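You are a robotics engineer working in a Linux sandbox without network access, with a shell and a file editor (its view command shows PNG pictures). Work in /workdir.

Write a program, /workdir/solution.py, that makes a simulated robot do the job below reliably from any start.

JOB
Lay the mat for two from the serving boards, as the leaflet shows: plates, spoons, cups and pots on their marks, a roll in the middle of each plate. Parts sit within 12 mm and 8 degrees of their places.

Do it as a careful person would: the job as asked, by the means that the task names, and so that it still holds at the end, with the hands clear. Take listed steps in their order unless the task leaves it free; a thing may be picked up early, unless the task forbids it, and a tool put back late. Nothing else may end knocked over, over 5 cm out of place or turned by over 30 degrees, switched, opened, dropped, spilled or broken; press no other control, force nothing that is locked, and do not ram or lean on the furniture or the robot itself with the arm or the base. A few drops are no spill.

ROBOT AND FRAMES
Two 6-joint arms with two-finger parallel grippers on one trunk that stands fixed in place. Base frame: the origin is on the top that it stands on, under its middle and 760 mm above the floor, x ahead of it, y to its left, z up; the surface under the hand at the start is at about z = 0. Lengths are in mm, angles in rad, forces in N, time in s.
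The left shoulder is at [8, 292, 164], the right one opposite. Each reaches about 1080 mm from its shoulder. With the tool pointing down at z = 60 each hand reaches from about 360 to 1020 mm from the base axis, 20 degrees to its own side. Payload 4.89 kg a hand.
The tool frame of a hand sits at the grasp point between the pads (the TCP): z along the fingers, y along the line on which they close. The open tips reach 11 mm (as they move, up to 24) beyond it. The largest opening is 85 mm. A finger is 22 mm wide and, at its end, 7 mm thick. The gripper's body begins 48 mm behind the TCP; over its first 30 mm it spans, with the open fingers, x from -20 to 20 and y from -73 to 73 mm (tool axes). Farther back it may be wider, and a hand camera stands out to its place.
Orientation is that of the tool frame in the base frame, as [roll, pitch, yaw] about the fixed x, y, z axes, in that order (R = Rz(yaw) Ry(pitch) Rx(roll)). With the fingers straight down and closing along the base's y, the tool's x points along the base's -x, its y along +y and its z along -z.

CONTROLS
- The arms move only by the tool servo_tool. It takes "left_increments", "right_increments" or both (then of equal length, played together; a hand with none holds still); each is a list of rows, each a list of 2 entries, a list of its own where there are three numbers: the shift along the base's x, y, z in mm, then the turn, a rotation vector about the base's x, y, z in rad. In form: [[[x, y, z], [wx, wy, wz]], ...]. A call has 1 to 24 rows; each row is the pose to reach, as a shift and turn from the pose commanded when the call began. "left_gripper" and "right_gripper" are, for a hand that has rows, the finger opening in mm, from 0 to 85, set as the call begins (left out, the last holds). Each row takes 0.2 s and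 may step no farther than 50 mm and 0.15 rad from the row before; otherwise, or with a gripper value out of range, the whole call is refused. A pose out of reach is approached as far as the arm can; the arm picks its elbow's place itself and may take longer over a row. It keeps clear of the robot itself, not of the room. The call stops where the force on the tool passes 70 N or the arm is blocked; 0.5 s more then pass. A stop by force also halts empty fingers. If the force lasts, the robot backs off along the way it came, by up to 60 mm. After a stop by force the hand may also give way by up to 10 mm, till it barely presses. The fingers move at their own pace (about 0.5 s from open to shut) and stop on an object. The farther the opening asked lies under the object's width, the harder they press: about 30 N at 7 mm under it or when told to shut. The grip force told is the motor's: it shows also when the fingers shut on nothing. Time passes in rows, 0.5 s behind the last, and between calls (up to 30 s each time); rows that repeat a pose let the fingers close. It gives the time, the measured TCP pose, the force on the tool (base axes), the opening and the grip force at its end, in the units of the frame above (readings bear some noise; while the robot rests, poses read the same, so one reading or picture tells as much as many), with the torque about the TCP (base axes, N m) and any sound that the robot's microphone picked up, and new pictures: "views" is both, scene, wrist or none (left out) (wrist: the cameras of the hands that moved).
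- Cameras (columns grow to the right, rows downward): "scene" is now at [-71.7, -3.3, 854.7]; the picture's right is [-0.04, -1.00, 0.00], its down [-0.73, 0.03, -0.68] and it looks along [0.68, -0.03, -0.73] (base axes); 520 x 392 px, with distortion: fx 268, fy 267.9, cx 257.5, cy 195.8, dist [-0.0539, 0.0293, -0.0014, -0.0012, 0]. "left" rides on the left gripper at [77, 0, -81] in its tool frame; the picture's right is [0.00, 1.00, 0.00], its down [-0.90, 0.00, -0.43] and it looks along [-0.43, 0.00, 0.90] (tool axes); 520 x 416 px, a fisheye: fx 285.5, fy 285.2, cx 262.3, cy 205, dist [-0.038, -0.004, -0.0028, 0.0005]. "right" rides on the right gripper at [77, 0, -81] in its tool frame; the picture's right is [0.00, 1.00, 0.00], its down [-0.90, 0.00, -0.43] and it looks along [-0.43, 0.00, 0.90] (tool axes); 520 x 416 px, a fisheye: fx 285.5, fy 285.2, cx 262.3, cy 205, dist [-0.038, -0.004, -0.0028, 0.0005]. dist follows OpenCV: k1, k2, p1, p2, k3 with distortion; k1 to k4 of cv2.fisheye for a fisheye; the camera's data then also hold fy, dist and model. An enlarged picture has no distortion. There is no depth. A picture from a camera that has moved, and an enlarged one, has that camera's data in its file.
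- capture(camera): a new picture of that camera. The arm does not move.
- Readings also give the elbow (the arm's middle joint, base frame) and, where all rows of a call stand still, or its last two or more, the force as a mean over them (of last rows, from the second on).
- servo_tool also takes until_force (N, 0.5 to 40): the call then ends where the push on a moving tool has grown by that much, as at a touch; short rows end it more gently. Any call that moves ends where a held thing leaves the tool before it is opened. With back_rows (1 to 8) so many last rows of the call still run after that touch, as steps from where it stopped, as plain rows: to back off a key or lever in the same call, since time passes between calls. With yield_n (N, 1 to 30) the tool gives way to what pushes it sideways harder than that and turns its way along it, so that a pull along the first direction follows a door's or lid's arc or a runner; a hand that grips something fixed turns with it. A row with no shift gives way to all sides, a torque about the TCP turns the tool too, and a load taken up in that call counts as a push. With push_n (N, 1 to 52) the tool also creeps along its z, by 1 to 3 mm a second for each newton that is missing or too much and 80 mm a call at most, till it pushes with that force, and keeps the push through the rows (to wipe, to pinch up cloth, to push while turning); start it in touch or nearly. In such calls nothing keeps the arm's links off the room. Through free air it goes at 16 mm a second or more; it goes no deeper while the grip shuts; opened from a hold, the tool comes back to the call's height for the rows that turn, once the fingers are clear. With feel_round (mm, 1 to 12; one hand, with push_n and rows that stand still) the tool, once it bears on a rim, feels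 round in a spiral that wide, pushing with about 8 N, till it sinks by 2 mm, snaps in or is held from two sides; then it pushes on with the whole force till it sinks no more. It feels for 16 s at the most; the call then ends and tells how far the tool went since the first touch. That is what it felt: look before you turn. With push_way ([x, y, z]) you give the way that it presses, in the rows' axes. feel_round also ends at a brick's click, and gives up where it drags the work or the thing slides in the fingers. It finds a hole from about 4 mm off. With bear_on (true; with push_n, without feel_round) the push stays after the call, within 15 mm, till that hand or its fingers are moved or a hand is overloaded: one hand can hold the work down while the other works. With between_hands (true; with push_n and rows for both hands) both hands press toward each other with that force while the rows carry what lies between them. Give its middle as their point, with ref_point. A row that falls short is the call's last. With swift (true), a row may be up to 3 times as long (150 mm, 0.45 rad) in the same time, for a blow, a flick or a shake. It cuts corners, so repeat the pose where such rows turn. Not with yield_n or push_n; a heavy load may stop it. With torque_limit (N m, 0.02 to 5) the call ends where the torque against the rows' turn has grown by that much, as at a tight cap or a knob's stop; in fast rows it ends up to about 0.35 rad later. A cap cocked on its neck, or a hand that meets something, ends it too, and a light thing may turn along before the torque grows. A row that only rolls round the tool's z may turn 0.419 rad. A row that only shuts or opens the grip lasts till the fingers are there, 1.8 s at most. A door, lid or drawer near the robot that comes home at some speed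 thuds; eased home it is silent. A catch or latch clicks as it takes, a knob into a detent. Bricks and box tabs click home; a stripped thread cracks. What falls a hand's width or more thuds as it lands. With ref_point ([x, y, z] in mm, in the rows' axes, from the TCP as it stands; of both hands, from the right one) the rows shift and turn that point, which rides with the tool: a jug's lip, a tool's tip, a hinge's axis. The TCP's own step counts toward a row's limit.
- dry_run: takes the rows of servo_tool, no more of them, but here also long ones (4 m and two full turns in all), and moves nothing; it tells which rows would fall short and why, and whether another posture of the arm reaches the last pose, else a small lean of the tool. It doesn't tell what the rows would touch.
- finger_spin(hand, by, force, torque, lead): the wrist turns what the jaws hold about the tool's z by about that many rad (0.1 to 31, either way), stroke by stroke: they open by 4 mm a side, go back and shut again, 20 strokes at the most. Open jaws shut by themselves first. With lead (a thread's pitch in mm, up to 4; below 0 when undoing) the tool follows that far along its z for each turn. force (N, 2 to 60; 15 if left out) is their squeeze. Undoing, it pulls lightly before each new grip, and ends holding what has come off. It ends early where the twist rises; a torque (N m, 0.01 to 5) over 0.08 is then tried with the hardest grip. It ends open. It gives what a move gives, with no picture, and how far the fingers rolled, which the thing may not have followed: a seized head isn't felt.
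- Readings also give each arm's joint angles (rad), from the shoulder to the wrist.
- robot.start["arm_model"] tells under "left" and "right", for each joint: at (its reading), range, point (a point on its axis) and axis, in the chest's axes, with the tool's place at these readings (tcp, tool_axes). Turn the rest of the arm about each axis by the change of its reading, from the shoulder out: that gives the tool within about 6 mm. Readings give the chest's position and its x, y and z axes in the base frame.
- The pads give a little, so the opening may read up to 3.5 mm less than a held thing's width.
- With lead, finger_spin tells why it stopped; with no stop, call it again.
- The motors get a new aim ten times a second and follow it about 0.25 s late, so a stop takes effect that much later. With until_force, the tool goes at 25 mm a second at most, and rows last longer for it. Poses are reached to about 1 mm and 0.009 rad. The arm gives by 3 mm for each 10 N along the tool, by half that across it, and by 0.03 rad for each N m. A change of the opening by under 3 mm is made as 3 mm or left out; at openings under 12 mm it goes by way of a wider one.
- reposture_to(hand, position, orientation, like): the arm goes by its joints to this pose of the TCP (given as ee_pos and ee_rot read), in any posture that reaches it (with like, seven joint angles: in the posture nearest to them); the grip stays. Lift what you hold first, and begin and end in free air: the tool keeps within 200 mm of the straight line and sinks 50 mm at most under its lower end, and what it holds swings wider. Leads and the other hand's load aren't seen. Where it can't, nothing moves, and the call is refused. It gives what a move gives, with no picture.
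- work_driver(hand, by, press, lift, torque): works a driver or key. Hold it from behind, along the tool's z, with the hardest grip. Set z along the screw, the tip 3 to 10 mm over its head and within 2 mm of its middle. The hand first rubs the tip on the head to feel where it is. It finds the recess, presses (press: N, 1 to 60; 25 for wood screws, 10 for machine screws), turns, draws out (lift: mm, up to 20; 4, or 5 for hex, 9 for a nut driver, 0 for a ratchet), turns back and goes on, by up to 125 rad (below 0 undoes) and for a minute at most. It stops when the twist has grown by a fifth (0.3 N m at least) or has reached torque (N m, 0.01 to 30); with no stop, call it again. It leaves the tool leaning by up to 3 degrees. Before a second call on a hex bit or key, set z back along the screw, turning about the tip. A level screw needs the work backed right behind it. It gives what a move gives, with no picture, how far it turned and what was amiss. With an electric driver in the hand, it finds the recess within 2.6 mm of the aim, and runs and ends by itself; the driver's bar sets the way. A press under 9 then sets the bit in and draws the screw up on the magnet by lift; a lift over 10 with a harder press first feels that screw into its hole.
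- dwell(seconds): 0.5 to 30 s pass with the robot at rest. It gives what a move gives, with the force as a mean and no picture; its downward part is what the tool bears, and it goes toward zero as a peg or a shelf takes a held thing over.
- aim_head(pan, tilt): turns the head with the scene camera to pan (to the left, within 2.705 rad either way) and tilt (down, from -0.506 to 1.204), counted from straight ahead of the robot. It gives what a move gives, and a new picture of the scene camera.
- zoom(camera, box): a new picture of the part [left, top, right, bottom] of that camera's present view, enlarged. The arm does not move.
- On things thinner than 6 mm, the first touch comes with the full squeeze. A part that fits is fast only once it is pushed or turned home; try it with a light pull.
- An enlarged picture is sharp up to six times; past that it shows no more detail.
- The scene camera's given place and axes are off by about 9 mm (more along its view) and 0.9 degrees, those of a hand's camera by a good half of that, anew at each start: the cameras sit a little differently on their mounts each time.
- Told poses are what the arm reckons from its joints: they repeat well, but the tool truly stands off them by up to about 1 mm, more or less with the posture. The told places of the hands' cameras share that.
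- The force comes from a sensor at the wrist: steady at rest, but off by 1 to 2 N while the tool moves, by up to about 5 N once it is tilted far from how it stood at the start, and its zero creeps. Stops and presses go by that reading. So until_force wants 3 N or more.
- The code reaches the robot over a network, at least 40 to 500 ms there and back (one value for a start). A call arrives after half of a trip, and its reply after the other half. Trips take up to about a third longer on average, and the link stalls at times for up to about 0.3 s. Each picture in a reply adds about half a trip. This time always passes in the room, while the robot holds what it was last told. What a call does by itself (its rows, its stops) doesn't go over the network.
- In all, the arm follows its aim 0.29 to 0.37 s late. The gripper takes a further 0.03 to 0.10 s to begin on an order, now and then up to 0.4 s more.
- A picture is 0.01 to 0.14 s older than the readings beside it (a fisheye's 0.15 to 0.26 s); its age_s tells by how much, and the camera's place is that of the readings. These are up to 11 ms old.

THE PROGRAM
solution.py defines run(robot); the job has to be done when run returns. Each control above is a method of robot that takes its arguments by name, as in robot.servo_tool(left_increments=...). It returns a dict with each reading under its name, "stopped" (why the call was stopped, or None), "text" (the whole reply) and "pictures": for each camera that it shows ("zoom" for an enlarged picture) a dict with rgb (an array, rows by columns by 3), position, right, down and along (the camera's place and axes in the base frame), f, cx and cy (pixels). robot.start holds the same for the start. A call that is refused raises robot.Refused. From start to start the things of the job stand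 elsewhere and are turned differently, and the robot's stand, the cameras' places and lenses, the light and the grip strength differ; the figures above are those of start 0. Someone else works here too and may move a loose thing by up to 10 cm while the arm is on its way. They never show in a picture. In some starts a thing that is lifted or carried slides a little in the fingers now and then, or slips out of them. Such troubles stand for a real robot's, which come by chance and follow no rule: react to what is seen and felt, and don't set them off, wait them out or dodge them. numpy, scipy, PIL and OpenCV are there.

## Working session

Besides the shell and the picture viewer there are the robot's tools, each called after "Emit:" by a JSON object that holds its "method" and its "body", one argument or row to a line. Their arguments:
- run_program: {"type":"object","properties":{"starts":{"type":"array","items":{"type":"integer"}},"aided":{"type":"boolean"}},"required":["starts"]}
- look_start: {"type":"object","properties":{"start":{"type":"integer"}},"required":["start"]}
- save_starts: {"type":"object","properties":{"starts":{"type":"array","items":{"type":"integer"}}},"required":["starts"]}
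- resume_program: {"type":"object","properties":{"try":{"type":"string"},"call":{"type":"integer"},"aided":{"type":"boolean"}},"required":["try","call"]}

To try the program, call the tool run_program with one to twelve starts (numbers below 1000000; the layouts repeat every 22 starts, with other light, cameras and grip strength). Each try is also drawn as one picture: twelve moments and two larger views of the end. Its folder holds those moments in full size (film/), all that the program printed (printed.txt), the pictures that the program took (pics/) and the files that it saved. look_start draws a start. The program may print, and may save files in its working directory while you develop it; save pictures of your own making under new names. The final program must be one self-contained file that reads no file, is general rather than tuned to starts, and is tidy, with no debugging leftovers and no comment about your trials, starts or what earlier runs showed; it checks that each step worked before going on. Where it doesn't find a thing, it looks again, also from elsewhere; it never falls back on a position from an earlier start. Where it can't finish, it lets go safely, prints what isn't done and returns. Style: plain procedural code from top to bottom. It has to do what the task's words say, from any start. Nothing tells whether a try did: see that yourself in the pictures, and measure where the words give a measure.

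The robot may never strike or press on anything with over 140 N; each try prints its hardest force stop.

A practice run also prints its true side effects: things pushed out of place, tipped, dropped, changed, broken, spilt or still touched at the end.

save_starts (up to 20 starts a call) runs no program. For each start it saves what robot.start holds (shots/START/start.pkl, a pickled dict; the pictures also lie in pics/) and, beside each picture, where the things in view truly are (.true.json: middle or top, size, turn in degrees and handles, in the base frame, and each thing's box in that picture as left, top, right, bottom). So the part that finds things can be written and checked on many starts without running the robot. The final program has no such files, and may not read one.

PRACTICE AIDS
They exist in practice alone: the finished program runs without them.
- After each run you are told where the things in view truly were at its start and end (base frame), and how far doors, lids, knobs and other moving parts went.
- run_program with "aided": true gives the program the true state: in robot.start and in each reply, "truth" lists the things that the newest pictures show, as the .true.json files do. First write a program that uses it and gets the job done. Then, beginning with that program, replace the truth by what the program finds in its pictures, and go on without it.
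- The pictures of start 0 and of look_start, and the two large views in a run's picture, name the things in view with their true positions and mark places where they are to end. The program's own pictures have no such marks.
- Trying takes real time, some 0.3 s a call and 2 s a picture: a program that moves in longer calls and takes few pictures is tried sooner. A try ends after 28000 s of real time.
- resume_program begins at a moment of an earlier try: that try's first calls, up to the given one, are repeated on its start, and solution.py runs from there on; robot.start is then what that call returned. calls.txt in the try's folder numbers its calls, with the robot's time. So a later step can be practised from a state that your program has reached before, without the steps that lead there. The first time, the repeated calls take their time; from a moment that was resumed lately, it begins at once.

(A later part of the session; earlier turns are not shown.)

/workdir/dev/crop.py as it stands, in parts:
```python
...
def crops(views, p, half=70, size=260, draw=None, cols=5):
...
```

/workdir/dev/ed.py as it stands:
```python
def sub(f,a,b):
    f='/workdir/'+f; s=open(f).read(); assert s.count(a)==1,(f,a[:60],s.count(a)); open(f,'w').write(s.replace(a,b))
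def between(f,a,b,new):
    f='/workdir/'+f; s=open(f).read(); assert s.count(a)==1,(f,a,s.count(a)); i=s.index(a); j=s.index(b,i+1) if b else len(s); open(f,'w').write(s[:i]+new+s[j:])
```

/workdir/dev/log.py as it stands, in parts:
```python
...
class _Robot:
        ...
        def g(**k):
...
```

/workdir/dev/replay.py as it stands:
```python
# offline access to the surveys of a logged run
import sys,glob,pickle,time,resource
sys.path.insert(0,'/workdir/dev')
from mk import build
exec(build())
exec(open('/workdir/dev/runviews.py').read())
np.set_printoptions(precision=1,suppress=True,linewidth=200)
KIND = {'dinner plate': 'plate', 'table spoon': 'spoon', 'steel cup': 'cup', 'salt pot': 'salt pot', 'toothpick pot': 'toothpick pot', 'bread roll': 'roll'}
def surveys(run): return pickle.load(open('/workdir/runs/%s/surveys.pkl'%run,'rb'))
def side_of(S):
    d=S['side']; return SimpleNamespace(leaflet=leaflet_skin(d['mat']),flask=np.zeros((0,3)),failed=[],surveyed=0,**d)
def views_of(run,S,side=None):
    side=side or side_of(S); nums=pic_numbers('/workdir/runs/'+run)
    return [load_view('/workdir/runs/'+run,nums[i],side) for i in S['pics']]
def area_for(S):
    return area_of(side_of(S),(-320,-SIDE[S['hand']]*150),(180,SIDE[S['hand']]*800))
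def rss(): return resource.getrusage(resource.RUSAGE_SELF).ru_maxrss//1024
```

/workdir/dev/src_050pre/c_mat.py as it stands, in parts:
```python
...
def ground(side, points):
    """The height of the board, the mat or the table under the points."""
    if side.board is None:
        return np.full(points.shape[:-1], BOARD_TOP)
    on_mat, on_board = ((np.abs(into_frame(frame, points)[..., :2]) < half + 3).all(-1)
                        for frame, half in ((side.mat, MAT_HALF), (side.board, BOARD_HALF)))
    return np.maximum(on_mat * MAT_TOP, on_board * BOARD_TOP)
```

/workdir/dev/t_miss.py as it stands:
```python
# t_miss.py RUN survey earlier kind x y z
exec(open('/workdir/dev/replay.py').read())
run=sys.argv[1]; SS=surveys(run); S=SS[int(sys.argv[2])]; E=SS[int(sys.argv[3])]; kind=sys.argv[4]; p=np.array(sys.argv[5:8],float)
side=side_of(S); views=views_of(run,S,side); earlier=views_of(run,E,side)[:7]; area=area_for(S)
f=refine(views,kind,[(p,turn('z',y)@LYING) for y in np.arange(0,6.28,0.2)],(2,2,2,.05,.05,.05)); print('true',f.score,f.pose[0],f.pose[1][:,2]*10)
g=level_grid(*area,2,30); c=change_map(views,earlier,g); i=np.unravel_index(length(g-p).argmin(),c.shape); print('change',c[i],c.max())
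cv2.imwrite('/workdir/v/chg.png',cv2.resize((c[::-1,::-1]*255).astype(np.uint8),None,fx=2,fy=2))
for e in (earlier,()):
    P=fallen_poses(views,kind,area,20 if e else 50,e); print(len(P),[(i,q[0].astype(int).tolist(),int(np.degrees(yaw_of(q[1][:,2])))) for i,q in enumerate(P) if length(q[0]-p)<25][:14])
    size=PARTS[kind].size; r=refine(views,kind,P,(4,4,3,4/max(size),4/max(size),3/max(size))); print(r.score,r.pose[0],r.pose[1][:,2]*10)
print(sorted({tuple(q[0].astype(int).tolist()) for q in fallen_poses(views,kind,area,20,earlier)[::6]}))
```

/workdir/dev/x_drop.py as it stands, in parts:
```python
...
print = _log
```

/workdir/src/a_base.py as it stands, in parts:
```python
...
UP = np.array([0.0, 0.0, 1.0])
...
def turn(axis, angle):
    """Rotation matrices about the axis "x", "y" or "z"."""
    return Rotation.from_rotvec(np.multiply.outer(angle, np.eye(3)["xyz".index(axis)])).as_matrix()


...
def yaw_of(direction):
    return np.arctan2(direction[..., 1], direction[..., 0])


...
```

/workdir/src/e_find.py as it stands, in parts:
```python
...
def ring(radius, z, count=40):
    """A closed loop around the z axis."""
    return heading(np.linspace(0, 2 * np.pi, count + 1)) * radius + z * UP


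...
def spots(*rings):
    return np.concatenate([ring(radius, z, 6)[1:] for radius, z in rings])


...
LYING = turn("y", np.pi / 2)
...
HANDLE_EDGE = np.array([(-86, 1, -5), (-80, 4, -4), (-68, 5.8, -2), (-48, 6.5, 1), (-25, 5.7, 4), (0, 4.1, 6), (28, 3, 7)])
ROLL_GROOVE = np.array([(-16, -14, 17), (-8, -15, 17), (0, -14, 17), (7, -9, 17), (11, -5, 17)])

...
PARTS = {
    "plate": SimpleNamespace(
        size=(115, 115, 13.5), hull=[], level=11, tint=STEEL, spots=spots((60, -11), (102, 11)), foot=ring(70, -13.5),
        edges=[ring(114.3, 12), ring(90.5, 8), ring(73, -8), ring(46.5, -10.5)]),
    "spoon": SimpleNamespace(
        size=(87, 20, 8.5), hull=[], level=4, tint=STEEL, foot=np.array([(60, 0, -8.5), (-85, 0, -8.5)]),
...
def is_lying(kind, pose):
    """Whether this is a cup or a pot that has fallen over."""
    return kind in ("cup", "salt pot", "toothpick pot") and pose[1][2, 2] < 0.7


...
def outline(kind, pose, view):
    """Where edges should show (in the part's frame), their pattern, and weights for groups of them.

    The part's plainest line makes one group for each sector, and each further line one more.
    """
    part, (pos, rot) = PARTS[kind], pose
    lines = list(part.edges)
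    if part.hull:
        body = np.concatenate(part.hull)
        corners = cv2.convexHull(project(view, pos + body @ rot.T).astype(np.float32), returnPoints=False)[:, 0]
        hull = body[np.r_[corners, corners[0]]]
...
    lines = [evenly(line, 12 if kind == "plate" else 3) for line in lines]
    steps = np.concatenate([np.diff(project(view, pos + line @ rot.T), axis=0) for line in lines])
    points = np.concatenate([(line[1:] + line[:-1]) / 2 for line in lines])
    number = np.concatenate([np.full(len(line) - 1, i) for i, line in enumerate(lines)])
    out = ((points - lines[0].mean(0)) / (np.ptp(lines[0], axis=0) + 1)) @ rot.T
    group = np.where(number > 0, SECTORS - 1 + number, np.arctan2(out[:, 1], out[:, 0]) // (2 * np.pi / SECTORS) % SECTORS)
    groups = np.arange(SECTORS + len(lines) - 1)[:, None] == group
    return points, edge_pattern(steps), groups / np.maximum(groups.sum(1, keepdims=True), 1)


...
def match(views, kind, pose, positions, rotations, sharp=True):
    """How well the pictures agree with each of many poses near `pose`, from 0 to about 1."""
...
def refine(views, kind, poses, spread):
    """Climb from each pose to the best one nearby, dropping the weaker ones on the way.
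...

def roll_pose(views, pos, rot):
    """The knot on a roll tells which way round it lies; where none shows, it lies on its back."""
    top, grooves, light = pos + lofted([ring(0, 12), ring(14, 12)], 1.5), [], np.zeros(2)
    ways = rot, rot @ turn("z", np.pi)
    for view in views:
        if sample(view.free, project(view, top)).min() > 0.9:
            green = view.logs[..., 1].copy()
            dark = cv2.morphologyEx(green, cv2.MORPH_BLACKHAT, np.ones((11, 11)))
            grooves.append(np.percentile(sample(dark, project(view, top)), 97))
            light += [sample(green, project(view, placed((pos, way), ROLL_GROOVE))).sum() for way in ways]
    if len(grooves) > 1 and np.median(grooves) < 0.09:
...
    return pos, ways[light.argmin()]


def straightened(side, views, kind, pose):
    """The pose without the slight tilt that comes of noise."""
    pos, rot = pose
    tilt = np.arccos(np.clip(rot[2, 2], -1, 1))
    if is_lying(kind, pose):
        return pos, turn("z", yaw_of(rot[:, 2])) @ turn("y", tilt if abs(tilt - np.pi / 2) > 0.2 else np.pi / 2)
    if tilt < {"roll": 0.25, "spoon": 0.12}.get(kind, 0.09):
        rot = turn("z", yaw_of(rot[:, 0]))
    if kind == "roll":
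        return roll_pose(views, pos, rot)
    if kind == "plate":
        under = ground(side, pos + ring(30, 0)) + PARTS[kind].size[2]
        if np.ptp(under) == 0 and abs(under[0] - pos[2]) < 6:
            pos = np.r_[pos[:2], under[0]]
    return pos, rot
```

```bash
cd /workdir && cat > dev/t_lie2.py <<'E'
import sys
src=open('/workdir/dev/t_drop.py').read().split("if __name__")[0]; exec(src)
exec(open('/workdir/dev/crop.py').read().split("if __name__")[0].split("read())")[1])
TP=pickle.load(open('/workdir/dev/truepose.pkl','rb'))
TP['054_start8',11,'cup']=(np.array([709.2,190,31.7]),turn('z',np.arctan2(9.4,-3.5))@LYING)
_v=verdict; L=[]
def verdict(g,t,f): L.append((g[:,0],t[0])); return _v(g,t,f)
def work2(k):
    run,i,kind=k; S=surveys(run)[i]; S['pics']=S['pics'][:14]; views=views_of(run,S); tp=TP[k]
    tp=refine(views,kind,[tp],(1,1,1,.03,.03,.03)).pose
    sc=match(views,kind,tp,tp[0][None],tp[1][None])[0]; g,t=L[-1]; old=PARTS[kind].spots; ts=[]
    for sp in (spots((4,-20),(4,0),(4,20)),spots((8,-15),(8,15))):
        PARTS[kind].spots=sp; match(views,kind,tp,tp[0][None],tp[1][None]); ts.append(L[-1][1])
    PARTS[kind].spots=old
    return '%-3s %-8s sc %.2f tint %.2f -> %.2f %.2f  %s'%(run[9:],kind[:8],sc,t,*ts,(g*100).astype(int)),crops(views,tp[0],55,130,cols=21)[:,:130*3]
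if __name__=='__main__':
    ks=sorted([k for k in TP if is_lying(k[2],TP[k])],key=lambda k:k[2])
    with Pool(2) as p: res=p.map(work2,ks,1)
    print('\n'.join(r[0] for r in res)); ims=[r[1] for r in res]; ims+=[ims[0]*0]*(-len(ims)%4)
    cv2.imwrite('/workdir/v/lie.png',np.vstack([np.hstack(ims[k:k+4]) for k in range(0,len(ims),4)]))
E
OMP_NUM_THREADS=1 python dev/t_lie2.py
```

```text
6   cup      sc 0.42 tint 0.88 -> 0.87 0.86  [102  85  80  62  87  33  14  30]
6   cup      sc 0.19 tint 0.80 -> 0.70 0.77  [37 54 28 35 35 24 14 14]
10  cup      sc 0.24 tint 0.81 -> 0.86 0.80  [17 25 33 74 39 38 30 36]
11  cup      sc 0.31 tint 0.90 -> 0.82 0.81  [41 41 26 36 51 55 35 21]
11  cup      sc 0.22 tint 0.78 -> 0.40 0.40  [45 34 48 25 42 36 55 51]
12  cup      sc 0.27 tint 0.83 -> 0.82 0.74  [39 37 71 59 70 24 23 16]
12  cup      sc 0.25 tint 0.87 -> 0.92 0.86  [51 43 49 21 15 20 35 37]
13  cup      sc 0.22 tint 0.82 -> 0.65 0.67  [34 34 31 38 41 43 31 37]
14  cup      sc 0.34 tint 0.92 -> 0.94 0.93  [46 40 75 41 40 19 37 32]
14  cup      sc 0.18 tint 0.79 -> 0.89 0.85  [34 48 41 30 11 21 29 24]
7   cup      sc 0.21 tint 0.86 -> 0.80 0.82  [28 46 32 39 30 31 29 33]
7   cup      sc 0.26 tint 0.85 -> 0.87 0.82  [14 51 36 41 56 85 19 17]
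8   cup      sc 0.26 tint 0.85 -> 0.83 0.84  [31 32 54 40 29 57 26 19]
8   cup      sc 0.26 tint 0.71 -> 0.81 0.78  [52 60 40 35 34 56 34 53]
9   cup      sc 0.27 tint 0.86 -> 0.97 0.95  [35 52 30 27 32 51 30 31]
9   cup      sc 0.32 tint 0.86 -> 0.86 0.81  [46 42 69 38 39 34 74 23]
8   cup      sc 0.14 tint 0.64 -> 0.80 0.77  [56 35 28 28 41 17 27 14]
6   salt pot sc 0.50 tint 0.92 -> 0.71 0.76  [55 87 64 27 28 75 80 76]
10  salt pot sc 0.44 tint 0.89 -> 0.98 0.98  [73 38 72 61 75 27 48 57]
11  salt pot sc 0.22 tint 0.81 -> 0.90 0.90  [40 57 32 38 34 82 10 18]
12  salt pot sc 0.40 tint 0.91 -> 0.92 0.91  [40 23 50 99 30 42 51 79]
13  salt pot sc 0.39 tint 0.92 -> 0.82 0.84  [62 21 15 56 49 68 48 78]
14  salt pot sc 0.51 tint 0.92 -> 0.97 0.96  [ 43 101  62  86  80  78  29  31]
7   salt pot sc 0.40 tint 0.79 -> 0.86 0.83  [ 61  81  54  32  20 104  81  82]
9   salt pot sc 0.21 tint 0.70 -> 0.73 0.71  [23 72 52 17 14 89 56 34]
6   toothpic sc 0.00 tint 0.83 -> 0.83 0.83  [ 61  81  54  32  20 104  81  82]
10  toothpic sc 0.39 tint 0.81 -> 0.11 0.00  [61 62 57 48 71 79 59 29]
11  toothpic sc 0.26 tint 0.73 -> 0.15 0.12  [18 53 47 49 40 70 67 26]
12  toothpic sc 0.33 tint 0.71 -> 0.01 0.00  [56 56 68 48 43 56 86 57]
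13  toothpic sc 0.33 tint 0.95 -> 0.24 0.25  [66 83 52 13 16 75 40 79]
14  toothpic sc 0.28 tint 0.78 -> 0.08 0.00  [16 57 58 37 46 62 51 31]
7   toothpic sc 0.16 tint 0.38 -> 0.00 0.00  [67 66 59 71 42 54 46 80]
8   toothpic sc 0.32 tint 0.78 -> 0.16 0.11  [27 51 61 70 47 58 56 31]
9   toothpic sc 0.17 tint 0.55 -> 0.00 0.00  [38 39 46 64 24 39 38 49]
```

View /workdir/v/lie.png

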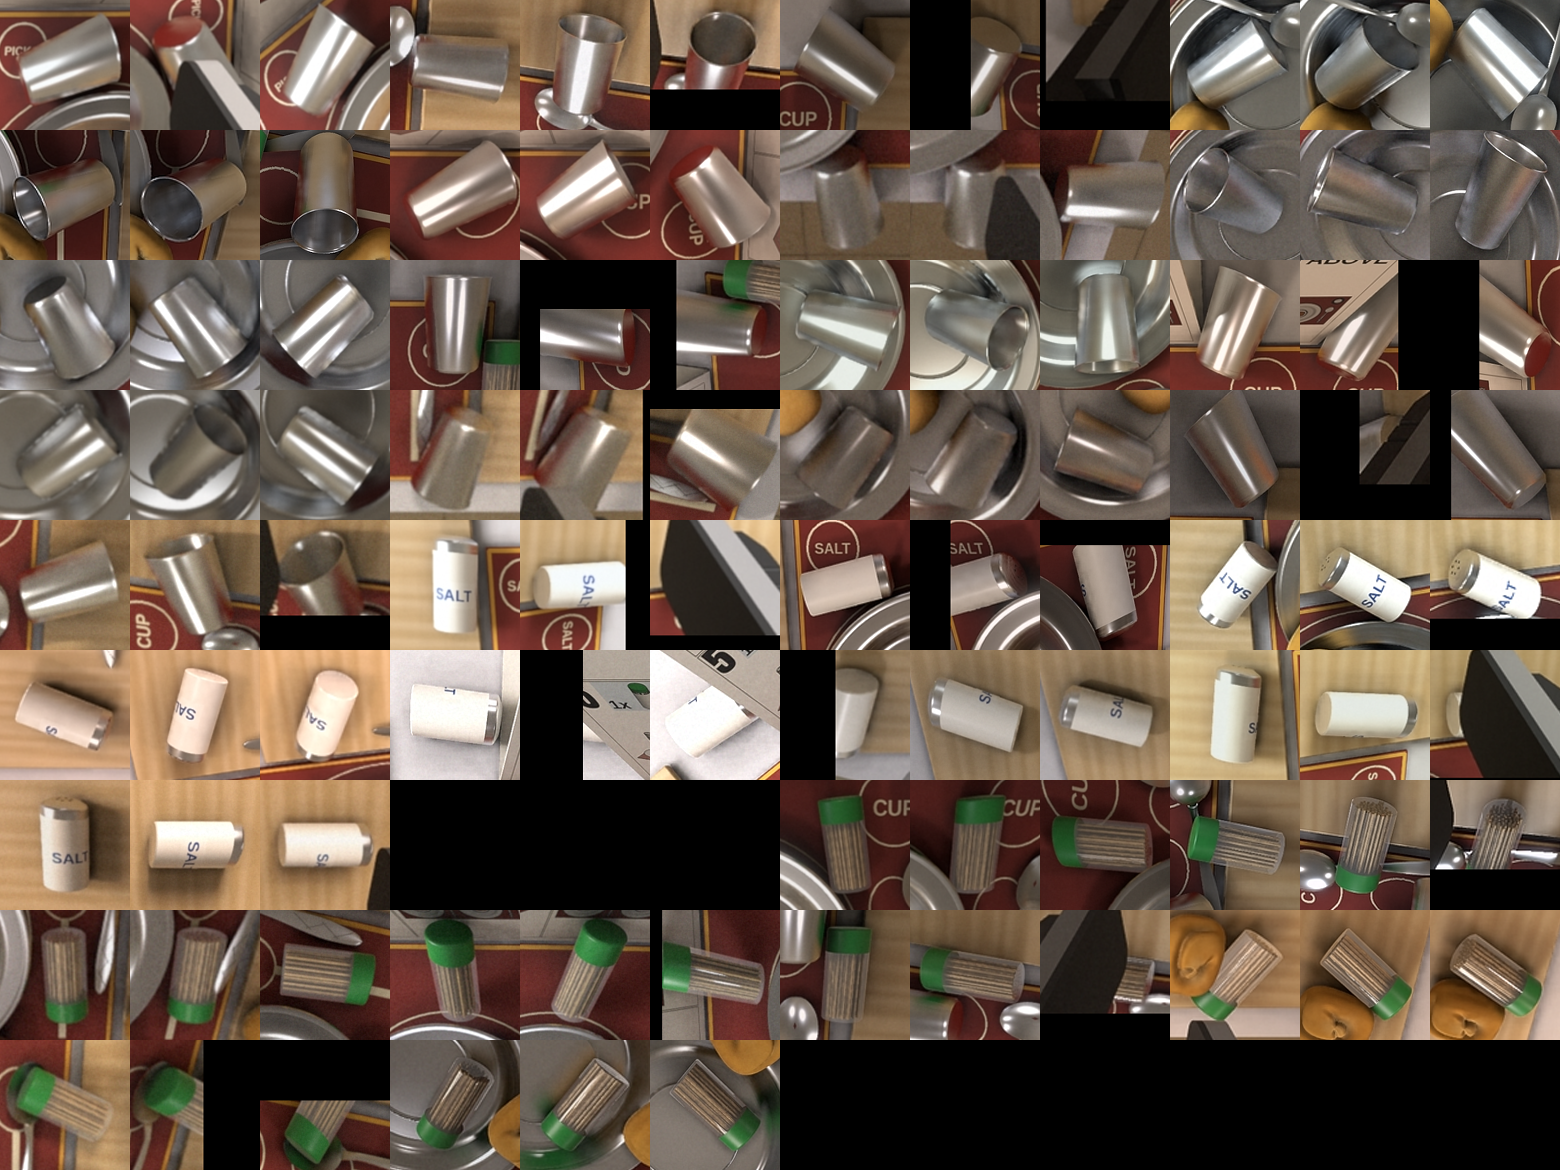

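```bash
cd /workdir && python - <<'E'
exec(open('dev/ed.py').read())
sub('src/e_find.py','''        lines = [hull] if is_lying(kind, pose) else lines + [hull]
''','''        lines = [hull] + [STREAKS] * (kind != "salt pot") if is_lying(kind, pose) else lines + [hull]
''')
sub('src/e_find.py','''ROLL_GROOVE =''','''# Highlights run along a lying cup, and so do the toothpicks in their pot.
STREAKS = ring(10, 0, 6) + np.resize([-26, 16], 7)[:, None] * UP
ROLL_GROOVE =''')
between('src/e_find.py','def roll_pose','    top, grooves','''def roll_pose(side, views, pos, rot):
    """The knot on a roll tells which way round it lies; where none shows, it lies on its back."""
    rot = rot if rot[2, 2] > 0 else turn("z", yaw_of(rot[:, 0]))
''')
sub('src/e_find.py','return pos - 4 * UP, rot @ turn("x", np.pi)','return np.r_[pos[:2], ground(side, pos) + 20], rot @ turn("x", np.pi)')
sub('src/e_find.py','return roll_pose(views, pos, rot)','return roll_pose(side, views, pos, rot)')
E
OMP_NUM_THREADS=1 python dev/t_miss.py 054_start8 11 8 cup 709 189 32; time OMP_NUM_THREADS=1 timeout 550 python dev/t_drop.py "cup,toothpick pot"
```

```text
true 0.1494531094309766 [709.  191.6  31.7] [-3.4  9.4  0.6]
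change 0.7528826 0.944589
120 [(18, [711, 182, 32], 114), (19, [711, 182, 43], 114), (20, [711, 182, 43], 114), (21, [711, 182, 32], -65), (22, [711, 182, 43], -65), (23, [711, 182, 43], -65), (30, [711, 182, 32], 105), (31, [711, 182, 43], 105), (32, [711, 182, 43], 105), (33, [711, 182, 32], -74), (34, [711, 182, 43], -74), (35, [711, 182, 43], -74), (42, [709, 196, 32], 114), (43, [709, 196, 43], 114)]
0.15170006769659017 [709.2 191.4  31. ] [-3.4  9.3  1.3]
100 []
0.11729982168154933 [715.7 -75.4  30.4] [ 6.4 -7.6 -0.6]
[(653, -169, 32), (657, -165, 32), (681, 174, 32), (709, 196, 32), (711, 182, 32), (715, 184, 32), (743, 172, 32), (743, 176, 32), (885, 208, 32), (885, 210, 32), (899, 226, 32), (901, 162, 32), (901, 222, 32), (905, 252, 32), (907, 160, 32), (909, 162, 32), (909, 220, 32), (909, 254, 32), (913, 220, 32)]
    6 2 right cup      true [652  32  29] tilt  86 | ok   sc 0.34 err [-0.1  1.4  1.9] tilt 90  8s
    6 3 left  cup      true [756 300  32] tilt  86 | ok   sc 0.21 err [ 0.   1.7 -0.1] tilt 90  17s
    10 3 right cup      true [ 857 -289   66] tilt   7 | ok   sc 0.26 err [ 1.3 -2.2 -0.4] tilt 8  10s
    10 4 left  cup      true [608 263  30] tilt  94 | ok   sc 0.22 err [-0.6 -1.5  0.7] tilt 90  12s
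    11 2 right cup      true [ 756 -361   31] tilt  85 | ok   sc 0.27 err [0.1 2.9 0.2] tilt 90  12s
    11 3 left  cup      true [780 128  40] tilt  58 | ok   sc 0.18 err [ 1.6 -0.2  0.6] tilt 58  15s
    12 5 right cup      true [ 645 -116   29] tilt  86 | ok   sc 0.25 err [-1.1  0.5 -1. ] tilt 90  9s
    12 6 left  cup      true [919 162  28] tilt  91 | ok   sc 0.20 err [ 0.5  0.3 -0.5] tilt 90  15s
    13 3 right cup      true [ 750 -259   40] tilt  66 | ok   sc 0.17 err [-1.8 -0.3 -0.1] tilt 67  14s
    13 4 left  cup      true [817 272  43] tilt  11 | ok   sc 0.24 err [-0.5 -1.7  1.2] tilt 7  14s
    14 3 right cup      true [ 800 -202   31] tilt  86 | ok   sc 0.33 err [ 0.9 -1.1  0.9] tilt 90  9s
    14 4 left  cup      true [629 233  29] tilt  86 | ok   sc 0.21 err [-0.1  0.1 -0.7] tilt 90  14s
    7 2 right cup      true [ 765 -166   41] tilt  61 | ok   sc 0.20 err [-0.5 -0.6 -0.4] tilt 60  14s
    7 3 left  cup      true [596 198  27] tilt  90 | ok   sc 0.26 err [-2.9 -0.2  0.4] tilt 90  9s
    8 2 right cup      true [ 793 -288   31] tilt  85 | ok   sc 0.26 err [-2.1  1.1 -0. ] tilt 90  10s
    8 3 left  cup      true [865 157  29] tilt  85 | ok   sc 0.20 err [-0.5  1.   0.3] tilt 90  16s
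    9 2 right cup      true [ 802 -179   31] tilt  86 | ok   sc 0.22 err [-0.6 -0.4 -0.6] tilt 90  15s
    9 3 left  cup      true [562 248  25] tilt  85 | ok   sc 0.30 err [ 0.1 -0.1  0.9] tilt 90  6s
BAD 6 3 left  toothpic true [387 226  18] tilt  90 | NONE sc 0.03 err [498.5 316.2  -2.4] tilt 89  14s
    10 4 left  toothpic true [680 183  22] tilt  90 | ok   sc 0.32 err [ 0.4 -1.2  0.5] tilt 90  8s
    11 3 left  toothpic true [712 183  26] tilt  90 | ok   sc 0.23 err [0.8 1.5 0.5] tilt 90  15s
    12 6 left  toothpic true [813 225  22] tilt  90 | ok   sc 0.24 err [-1.4 -0.2 -0.1] tilt 90  13s
    13 4 left  toothpic true [634  98  39] tilt  57 | ok   sc 0.27 err [ 0.3  0.4 -0.1] tilt 58  7s
    14 4 left  toothpic true [679 278  20] tilt  90 | ok   sc 0.23 err [ 0.2 -0.2 -0.2] tilt 90  13s
BAD 7 3 left  toothpic true [863 401  26] tilt  90 | NONE sc 0.12 err [-2.1 -0.5  0.2] tilt 89  13s
    8 3 left  toothpic true [737 164  27] tilt  88 | ok   sc 0.24 err [-0.5  0.9  0.3] tilt 90  16s
BAD 9 3 left  toothpic true [804 114  24] tilt  90 | NONE sc 0.15 err [-1.8  1.2  2.5] tilt 90  12s
3 bad of 27
real	2m58.429s
user	5m42.506s
sys	0m1.382s
```

```bash
cd /workdir; ls; wc -l src/*.py; cat src/a_base.py src/b_views.py
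```

```text
body.py
dev
kin.py
lib0.py
mont.py
pics
runs
shots
show.py
showd.py
solution.py
src
start0
summ.py
summ.txt
t1.py
t2.py
t3.py
v
  256 src/a_base.py
  109 src/b_views.py
   87 src/c_mat.py
  284 src/e_find.py
  370 src/f_plan.py
  294 src/g_job.py
 1400 total
"""Lay the table mat for two in the leaflet's order: plates, spoons, cups, pots, rolls.

Each hand calibrates its camera on the mat's print and then serves the place on its own side.
Before every move the side is surveyed; the first part that is off its mark is fetched, and the
next survey checks it. Lengths are in mm, angles in rad, all in the robot's base frame.
"""
from collections import namedtuple
from itertools import product
from types import SimpleNamespace

import cv2
import numpy as np
from scipy.optimize import least_squares
from scipy.spatial import cKDTree
from scipy.spatial.transform import Rotation

SIDE = {"right": -1, "left": 1}
UP = np.array([0.0, 0.0, 1.0])
DOWN = np.diag([-1.0, 1.0, -1.0])


class Trouble(Exception):
    """A step did not go as planned."""


# ---------------------------------------------------------------- geometry

def turn(axis, angle):
    """Rotation matrices about the axis "x", "y" or "z"."""
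    return Rotation.from_rotvec(np.multiply.outer(angle, np.eye(3)["xyz".index(axis)])).as_matrix()


def heading(angle):
    """Level unit vectors."""
    return np.stack([np.cos(angle), np.sin(angle), np.zeros_like(angle)], -1)


def length(v):
    return np.sqrt((v * v).sum(-1))


def unit(v):
    return v / (length(v)[..., None] + 1e-9)


def wrap(angle, period=2 * np.pi):
    return (angle + period / 2) % period - period / 2


def angle_between(a, b):
    """The angle of the rotation from a to b."""
    return np.arccos(np.clip(((a * b).sum((-1, -2)) - 1) / 2, -1, 1))


def into_frame(frame, points):
    """Points as seen from a level frame (x, y, z, yaw)."""
    return (points - frame[:3]) @ turn("z", frame[3])


def from_frame(frame, points):
    return np.asarray(points, float) @ turn("z", frame[3]).T + frame[:3]


def placed(pose, points):
    """Points given in a body's frame, for one pose (position, rotation) of it or for rows of poses."""
    return pose[0][..., None, :] + points @ np.swapaxes(pose[1], -1, -2)


def compose(pose, inner):
    """The pose of something that has the pose `inner` in a body's frame."""
    return pose[0] + pose[1] @ inner[0], pose[1] @ inner[1]


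def chain(*paths):
    """Poses and rows of poses, joined into one path."""
    return (np.concatenate([np.reshape(p[0], (-1, 3)) for p in paths]),
            np.concatenate([np.reshape(p[1], (-1, 3, 3)) for p in paths]))


def raised(pose, height):
    return pose[0] + np.multiply.outer(height, UP), pose[1]


def yaw_of(direction):
    return np.arctan2(direction[..., 1], direction[..., 0])


# ---------------------------------------------------------------- the arms

# The left arm; the right one is its mirror image.
SHOULDER = np.array([60.0, 420.0, 164.0])
UPPER_ARM, FOREARM, ARM_OFFSET, WRIST_LINK, TOOL_LENGTH = 425.0, 392.0, 134.0, 100.0, 242.0
JOINT_LOW = np.array([-1.6, -0.9, 0.22, -0.6, 0.55, -2.98])
JOINT_HIGH = np.array([1.4, 1.6, 2.6, 4.0, 2.6, 2.98])


def arm_joints(hand, pos, rot):
    """Joint angles, elbow up, for rows of tool poses."""
    mirror = np.array([1, SIDE[hand], 1])
    tool_x, tool_z = rot[:, :, 0] * mirror, rot[:, :, 2] * mirror
    wrist = pos * mirror - TOOL_LENGTH * tool_z - SHOULDER
    swing = -np.arctan2(wrist[:, 1], wrist[:, 0]) - np.arcsin(
        np.minimum(ARM_OFFSET / length(wrist[:, :2]), 1))
    ahead, aside = heading(-swing), heading(np.pi / 2 - swing)
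    dip = np.arctan2(-(tool_z * ahead).sum(1), -tool_z[:, 2])
    link = np.cos(dip)[:, None] * ahead - np.sin(dip)[:, None] * UP
    wrist = wrist - WRIST_LINK * link
    out, high = (wrist * ahead).sum(1), wrist[:, 2]
    bend = np.arccos(np.clip(
        (out ** 2 + high ** 2 - UPPER_ARM ** 2 - FOREARM ** 2) / (2 * UPPER_ARM * FOREARM), -1, 1))
    lean = np.arctan2(out, high) - np.arctan2(FOREARM * np.sin(bend), UPPER_ARM + FOREARM * np.cos(bend))
    nod = np.arccos(np.clip(-(tool_z * aside).sum(1), -1, 1))
    roll = np.arctan2((np.cross(link, tool_x) * tool_z).sum(1), -(link * tool_x).sum(1))
    return np.stack([swing, lean, bend, lean + bend - dip, nod, roll], 1)


def arm_shape(hand, joints):
    """Tool positions, tool rotations and the points elbow, wrist 1, 2, 3 for rows of joint angles."""
    swing, lean, bend, flex, nod, roll = (joints[:, i, None] for i in range(6))
    ahead, aside = heading(-swing[:, 0]), heading(np.pi / 2 - swing[:, 0])
    dip = lean + bend - flex
    link = np.cos(dip) * ahead - np.sin(dip) * UP
    tool_z = -np.cos(nod) * aside - np.sin(nod) * (np.sin(dip) * ahead + np.cos(dip) * UP)
    tool_x = -np.cos(roll) * link + np.sin(roll) * np.cross(tool_z, link)
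    elbow = SHOULDER + UPPER_ARM * (np.sin(lean) * ahead + np.cos(lean) * UP)
    first = elbow + FOREARM * (np.sin(lean + bend) * ahead + np.cos(lean + bend) * UP)
    second = first - ARM_OFFSET * aside
    third = second + WRIST_LINK * link
    mirror = np.array([1, SIDE[hand], 1])
    tool_x, tool_z = tool_x * mirror, tool_z * mirror
    rot = np.stack([tool_x, np.cross(tool_z, tool_x), tool_z], 2)
    return third * mirror + TOOL_LENGTH * tool_z, rot, np.stack([elbow, first, second, third], 1) * mirror


def tip_reach(opening):
    """How far the finger tips stand out beyond the grasp point."""
    return np.sqrt(57.0 ** 2 - (opening / 2 - 5.5) ** 2) - 32.3


def hand_balls(opening):
    """Balls (x, y, z, radius) in the tool frame that cover the hand, its camera and its wrist."""
    tip, half = tip_reach(opening), opening / 2
    knuckle = 63 + 14 * opening / 85
    balls = [(50, 0, -110, 20)] + [(0, 0, -back, 45) for back in (115, 145, 180, 215, 250, 280)]
    for side in (-1, 1):
        balls += [(x, side * (half + 3.5), tip - back, 4) for x in (-7, 0, 7) for back in (4, 10, 16)]
        balls += [(x, side * (half + 7), tip - back, 7.5) for x in (-4.5, 4.5) for back in (23, 33)]
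        for x in (-6, 6):
            balls += [(x, side * (half + 16), tip - 50, 14), (x, side * ((half + knuckle) / 2 + 2), tip - 70, 15),
                      (x, side * (knuckle - 14), tip - 92, 15)]
        balls += [(0, side * 20, -70, 22), (-44, side * 8, -105, 26), (82, side * 8, -102, 27)]
    return np.array(balls)


def arm_balls(hand, path, opening):
    """Centres (for each pose of the path) and radii of balls that cover the hand and the forearm."""
    elbow, first, second, third = arm_shape(hand, arm_joints(hand, *path))[2].transpose(1, 0, 2)
    links = [first + share * (elbow - first) for share in np.arange(0, 0.7, 0.08)]
    links += [first + share * (second - first) for share in (-0.2, 0.33, 0.66)]
    links += [second + share * (third - second) for share in (-0.25, 0.1, 0.5)]
    balls = hand_balls(opening)
    return (np.concatenate([placed(path, balls[:, :3]), np.stack(links, 1)], 1),
            np.r_[balls[:, 3], np.full(len(links), 46.0)])


def within_reach(hand, path):
    joints = arm_joints(hand, *path)
    return ((joints > JOINT_LOW) & (joints < JOINT_HIGH)).all(1)


def straight(*poses, spacing=12.0):
    """A path (positions, rotations) along straight lines through the poses."""
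    pieces = []
    for start, end in zip(poses, poses[1:]):
        spin = Rotation.from_matrix(end[1] @ start[1].T).as_rotvec()
        share = np.linspace(0, 1, int(max(length(end[0] - start[0]), 150 * length(spin)) / spacing) + 2)[1:, None]
        pieces.append((start[0] + share * (end[0] - start[0]), Rotation.from_rotvec(share * spin).as_matrix() @ start[1]))
    return chain(*pieces)


def by_joints(hand, start, end, rear=0.0):
    """The path between two poses on which all joints turn evenly, the arm rearing up by an angle meanwhile."""
    first, last = arm_joints(hand, *chain(start, end))
    up = rear * np.array([0, -1, 0, -1, 0, 0])
    stops = [first, first + up, last + up, last]
    joints = [np.linspace(a, b, int(np.abs(b - a) @ [50, 50, 30, 15, 15, 10]) + 2) for a, b in zip(stops, stops[1:])]
    return arm_shape(hand, np.concatenate(joints))[:2]


# ---------------------------------------------------------------- commands

def hand_pose(job, hand):
    return (np.array(job.readings[hand + "_ee_pos"], float),
            Rotation.from_euler("xyz", job.readings[hand + "_ee_rot"]).as_matrix())


def holds(job, hand):
    """Whether the fingers press on something. The faint, unsteady force on a soft thing takes a few readings."""
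    for _ in range(6):
        if job.readings[hand + "_finger_force"] > 0.45:
            return job.readings[hand + "_width"] > 0.9
        job.readings.update(job.robot.dwell(seconds=0.5))
    return False


def play(job, hand, poses, opening=None, **options):
    """Servo the hand through the poses. Gives the reason if it was stopped; a slide in the fingers is none."""
    if opening is not None:
        options[hand + "_gripper"] = float(opening)
    for _ in range(60):
        pos, rot = hand_pose(job, hand)
        rows = poses[:len(poses) if len(poses) <= 24 else min(24, len(poses) // 2)]
        options[hand + "_increments"] = [
            [(p - pos).tolist(), Rotation.from_matrix(r @ rot.T).as_rotvec().tolist()] for p, r in rows]
        job.readings.update(job.robot.servo_tool(**options))
        stopped, (pos, rot) = job.readings["stopped"], hand_pose(job, hand)
        offsets = [length(p - pos) + 150 * angle_between(r, rot) for p, r in rows]
        if stopped and "left the tool" in stopped and holds(job, hand):
            poses = poses[np.argmin(offsets):]
        elif stopped or offsets[-1] > 15:
            return stopped or "it fell short"
        elif len(rows) == len(poses):
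            return None
        else:
            poses = poses[len(rows):]
    return "it gets no farther"


def follow(job, hand, path, step=40.0, opening=None):
    """Run along a path in rows of at most `step` mm, starting and ending gently."""
    pos, rot = chain(hand_pose(job, hand), path)
    spins = Rotation.from_matrix(rot[1:] @ rot[:-1].transpose(0, 2, 1)).as_rotvec()
    cost = np.maximum(length(np.diff(pos, axis=0)) / step, length(spins) / min(0.13, step / 220)) + 1e-9
    marks = np.r_[0, np.cumsum(cost)]
    count = int(np.ceil(marks[-1])) + 2
    pace = np.minimum(1, 0.4 * np.minimum(np.arange(count) + 1, np.arange(count, 0, -1)))
    poses = []
    for at in np.cumsum(pace) / pace.sum() * marks[-1]:
        i = min(np.searchsorted(marks, at) - 1, len(cost) - 1)
        share = (at - marks[i]) / cost[i]
        poses.append((pos[i] + share * (pos[i + 1] - pos[i]),
                      Rotation.from_rotvec(share * spins[i]).as_matrix() @ rot[i]))
    stopped = play(job, hand, poses + poses[-1:], opening)
    if stopped:
        raise Trouble(f"the {hand} hand was held up on its way ({stopped})")


def creep(job, hand, path, force, step=6.0):
    """Go slowly along a path until a touch. Gives how far the hand stopped short of its end."""
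    poses = list(zip(*straight(hand_pose(job, hand), *zip(*path), spacing=step)))
    play(job, hand, poses, until_force=force)
    return length(hand_pose(job, hand)[0] - poses[-1][0])


def set_fingers(job, hand, opening):
    play(job, hand, [hand_pose(job, hand)] * 4, opening)


# ---------------------------------------------------------------- pictures

# Tints, as the logarithms of red / green and green / blue under white light.
STEEL, CRUST, GREEN = (0.0, 0.03), (0.28, 0.68), (-0.72, 0.57)
WOOD, MAT_RED, FLASK_ORANGE = (0.13, 0.28), (0.70, 0.08), (0.45, 0.56)


def make_view(picture, pose, opening, side):
    """A hand camera's picture with its corrected camera, its tints and edges, and where it sees freely."""
    view = SimpleNamespace(
        told=(np.array(picture["position"], float), np.array([picture[k] for k in ("right", "down", "along")])),
        focal=np.array([picture["f"], picture.get("fy", picture["f"])]),
        middle=np.array([picture["cx"], picture["cy"]]),
        fisheye=picture["dist"] if picture.get("model") == "fisheye" else None)
    correct(view, side.correction)
    view.logs = np.log(cv2.GaussianBlur(picture["rgb"].astype(np.float32), (0, 0), 1.0) + 12)
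    view.tint = -np.diff(view.logs, axis=2) - side.white
    view.free = np.zeros(view.logs.shape[:2], np.float32)
    view.free[3:-3, 3:-3] = 1
    for ball in hand_balls(opening):
        centre = pose[0] + pose[1] @ ball[:3]
        if ball[2] > -60:
            size = view.focal[0] * (ball[3] + 3) / ((centre - view.place) @ view.axes[2])
            cv2.circle(view.free, project(view, centre).astype(int).tolist(), int(size), 0, -1)
    leaflet = side.leaflet[(side.leaflet - view.place) @ view.axes[2] > 30]
    if view.fisheye is None and len(leaflet) > 2:
        cv2.fillConvexPoly(view.free, cv2.convexHull(project(view, leaflet).astype(np.int32)), 0)
    sharp = edge_field(view.logs, 0.012) * view.free[..., None]
    view.edges = (cv2.GaussianBlur(sharp, (0, 0), 2.5), sharp)
    return view


def take_view(job, hand, wide=False):
    if wide:
        picture = job.robot.capture(camera=hand)["pictures"][hand]
    else:
        picture = job.robot.zoom(camera=hand, box=[122, 30, 402, 290])["pictures"]["zoom"]
    return make_view(picture, hand_pose(job, hand), job.readings[hand + "_width"], job.sides[hand])


def edge_field(image, faint):
    """Cosine and sine of twice the direction across the edges, scaled to at most 1 on an edge's crest."""
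    across, down = cv2.Sobel(image, -1, 1, 0) / 8, cv2.Sobel(image, -1, 0, 1) / 8
    slope = np.sqrt((across ** 2 + down ** 2).sum(2)) + 1e-6
    scale = slope * (cv2.dilate(slope, np.ones((5, 5))) + faint)
    return np.dstack([(across ** 2 - down ** 2).sum(2) / scale, (2 * across * down).sum(2) / scale])


def edge_pattern(steps):
    """What the edge field shows on lines that run along these pixel steps."""
    across, down = unit(steps).T
    return np.stack([down ** 2 - across ** 2, -2 * across * down], 1)


def correct(view, correction):
    """Shift (mm) and turn (mrad) the told camera in its own axes."""
    view.place = view.told[0] + correction[:3] @ view.told[1]
    view.axes = Rotation.from_rotvec(correction[3:] / 1000).as_matrix().T @ view.told[1]


def project(view, points):
    local = (points - view.place) @ view.axes.T
    flat = local[..., :2] / np.maximum(local[..., 2:], 1e-3)
    if view.fisheye is not None:
        radius = length(flat)[..., None] + 1e-9
        angle = np.arctan(radius)
        flat = flat / radius * angle * np.polyval([*view.fisheye[::-1], 1], angle ** 2)
    return np.clip(flat * view.focal + view.middle, -9999, 9999)


def sample(image, pixels):
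    """The image's values at pixel positions; zero outside."""
    grid = pixels.reshape(-1, pixels.shape[-2], 2).astype(np.float32)
    return cv2.remap(image, grid, None, cv2.INTER_LINEAR).reshape(pixels.shape[:-1] + image.shape[2:])


def level_grid(low, high, cell, height):
    xs, ys = np.meshgrid(np.arange(low[0], high[0], cell), np.arange(low[1], high[1], cell), indexing="ij")
    return np.dstack([xs, ys, np.full(xs.shape, float(height))])


def tint_match(tint, wanted):
    """1 for the wanted tint, falling to 0 for others."""
    return np.exp(-((tint - wanted) ** 2).sum(-1) / (2 * (0.09 + 0.13 * length(np.array(wanted))) ** 2))


def tint_map(views, grid, wanted):
    """How well the tint at each point of a grid matches, over the views that see it."""
    total, weight = 0.0, 0.01
    for view in views:
        pixels = project(view, grid)
        free = sample(view.free, pixels)
        total, weight = total + free * tint_match(sample(view.tint, pixels), wanted), weight + free
    return total / weight


def change_map(views, earlier, grid):
    """How much the pictures differ at each point of a grid from earlier ones of the same stations, up to 1."""
    total, weight = 0.0, 0.3
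    for pair in zip(views, earlier):
        (new, old), (seen, seen_before) = ([sample(getattr(view, layer), project(view, grid)) for view in pair]
                                           for layer in ("logs", "free"))
        free = seen * seen_before > 0.9
        if free.any():
            change = length(new - old - np.median((new - old)[free], 0))
            total, weight = total + free * np.clip(change / 0.25 - 0.3, 0, 1), weight + free
    return cv2.GaussianBlur(np.float32(total / weight + np.zeros(grid.shape[:2])), (0, 0), 2.0)
```

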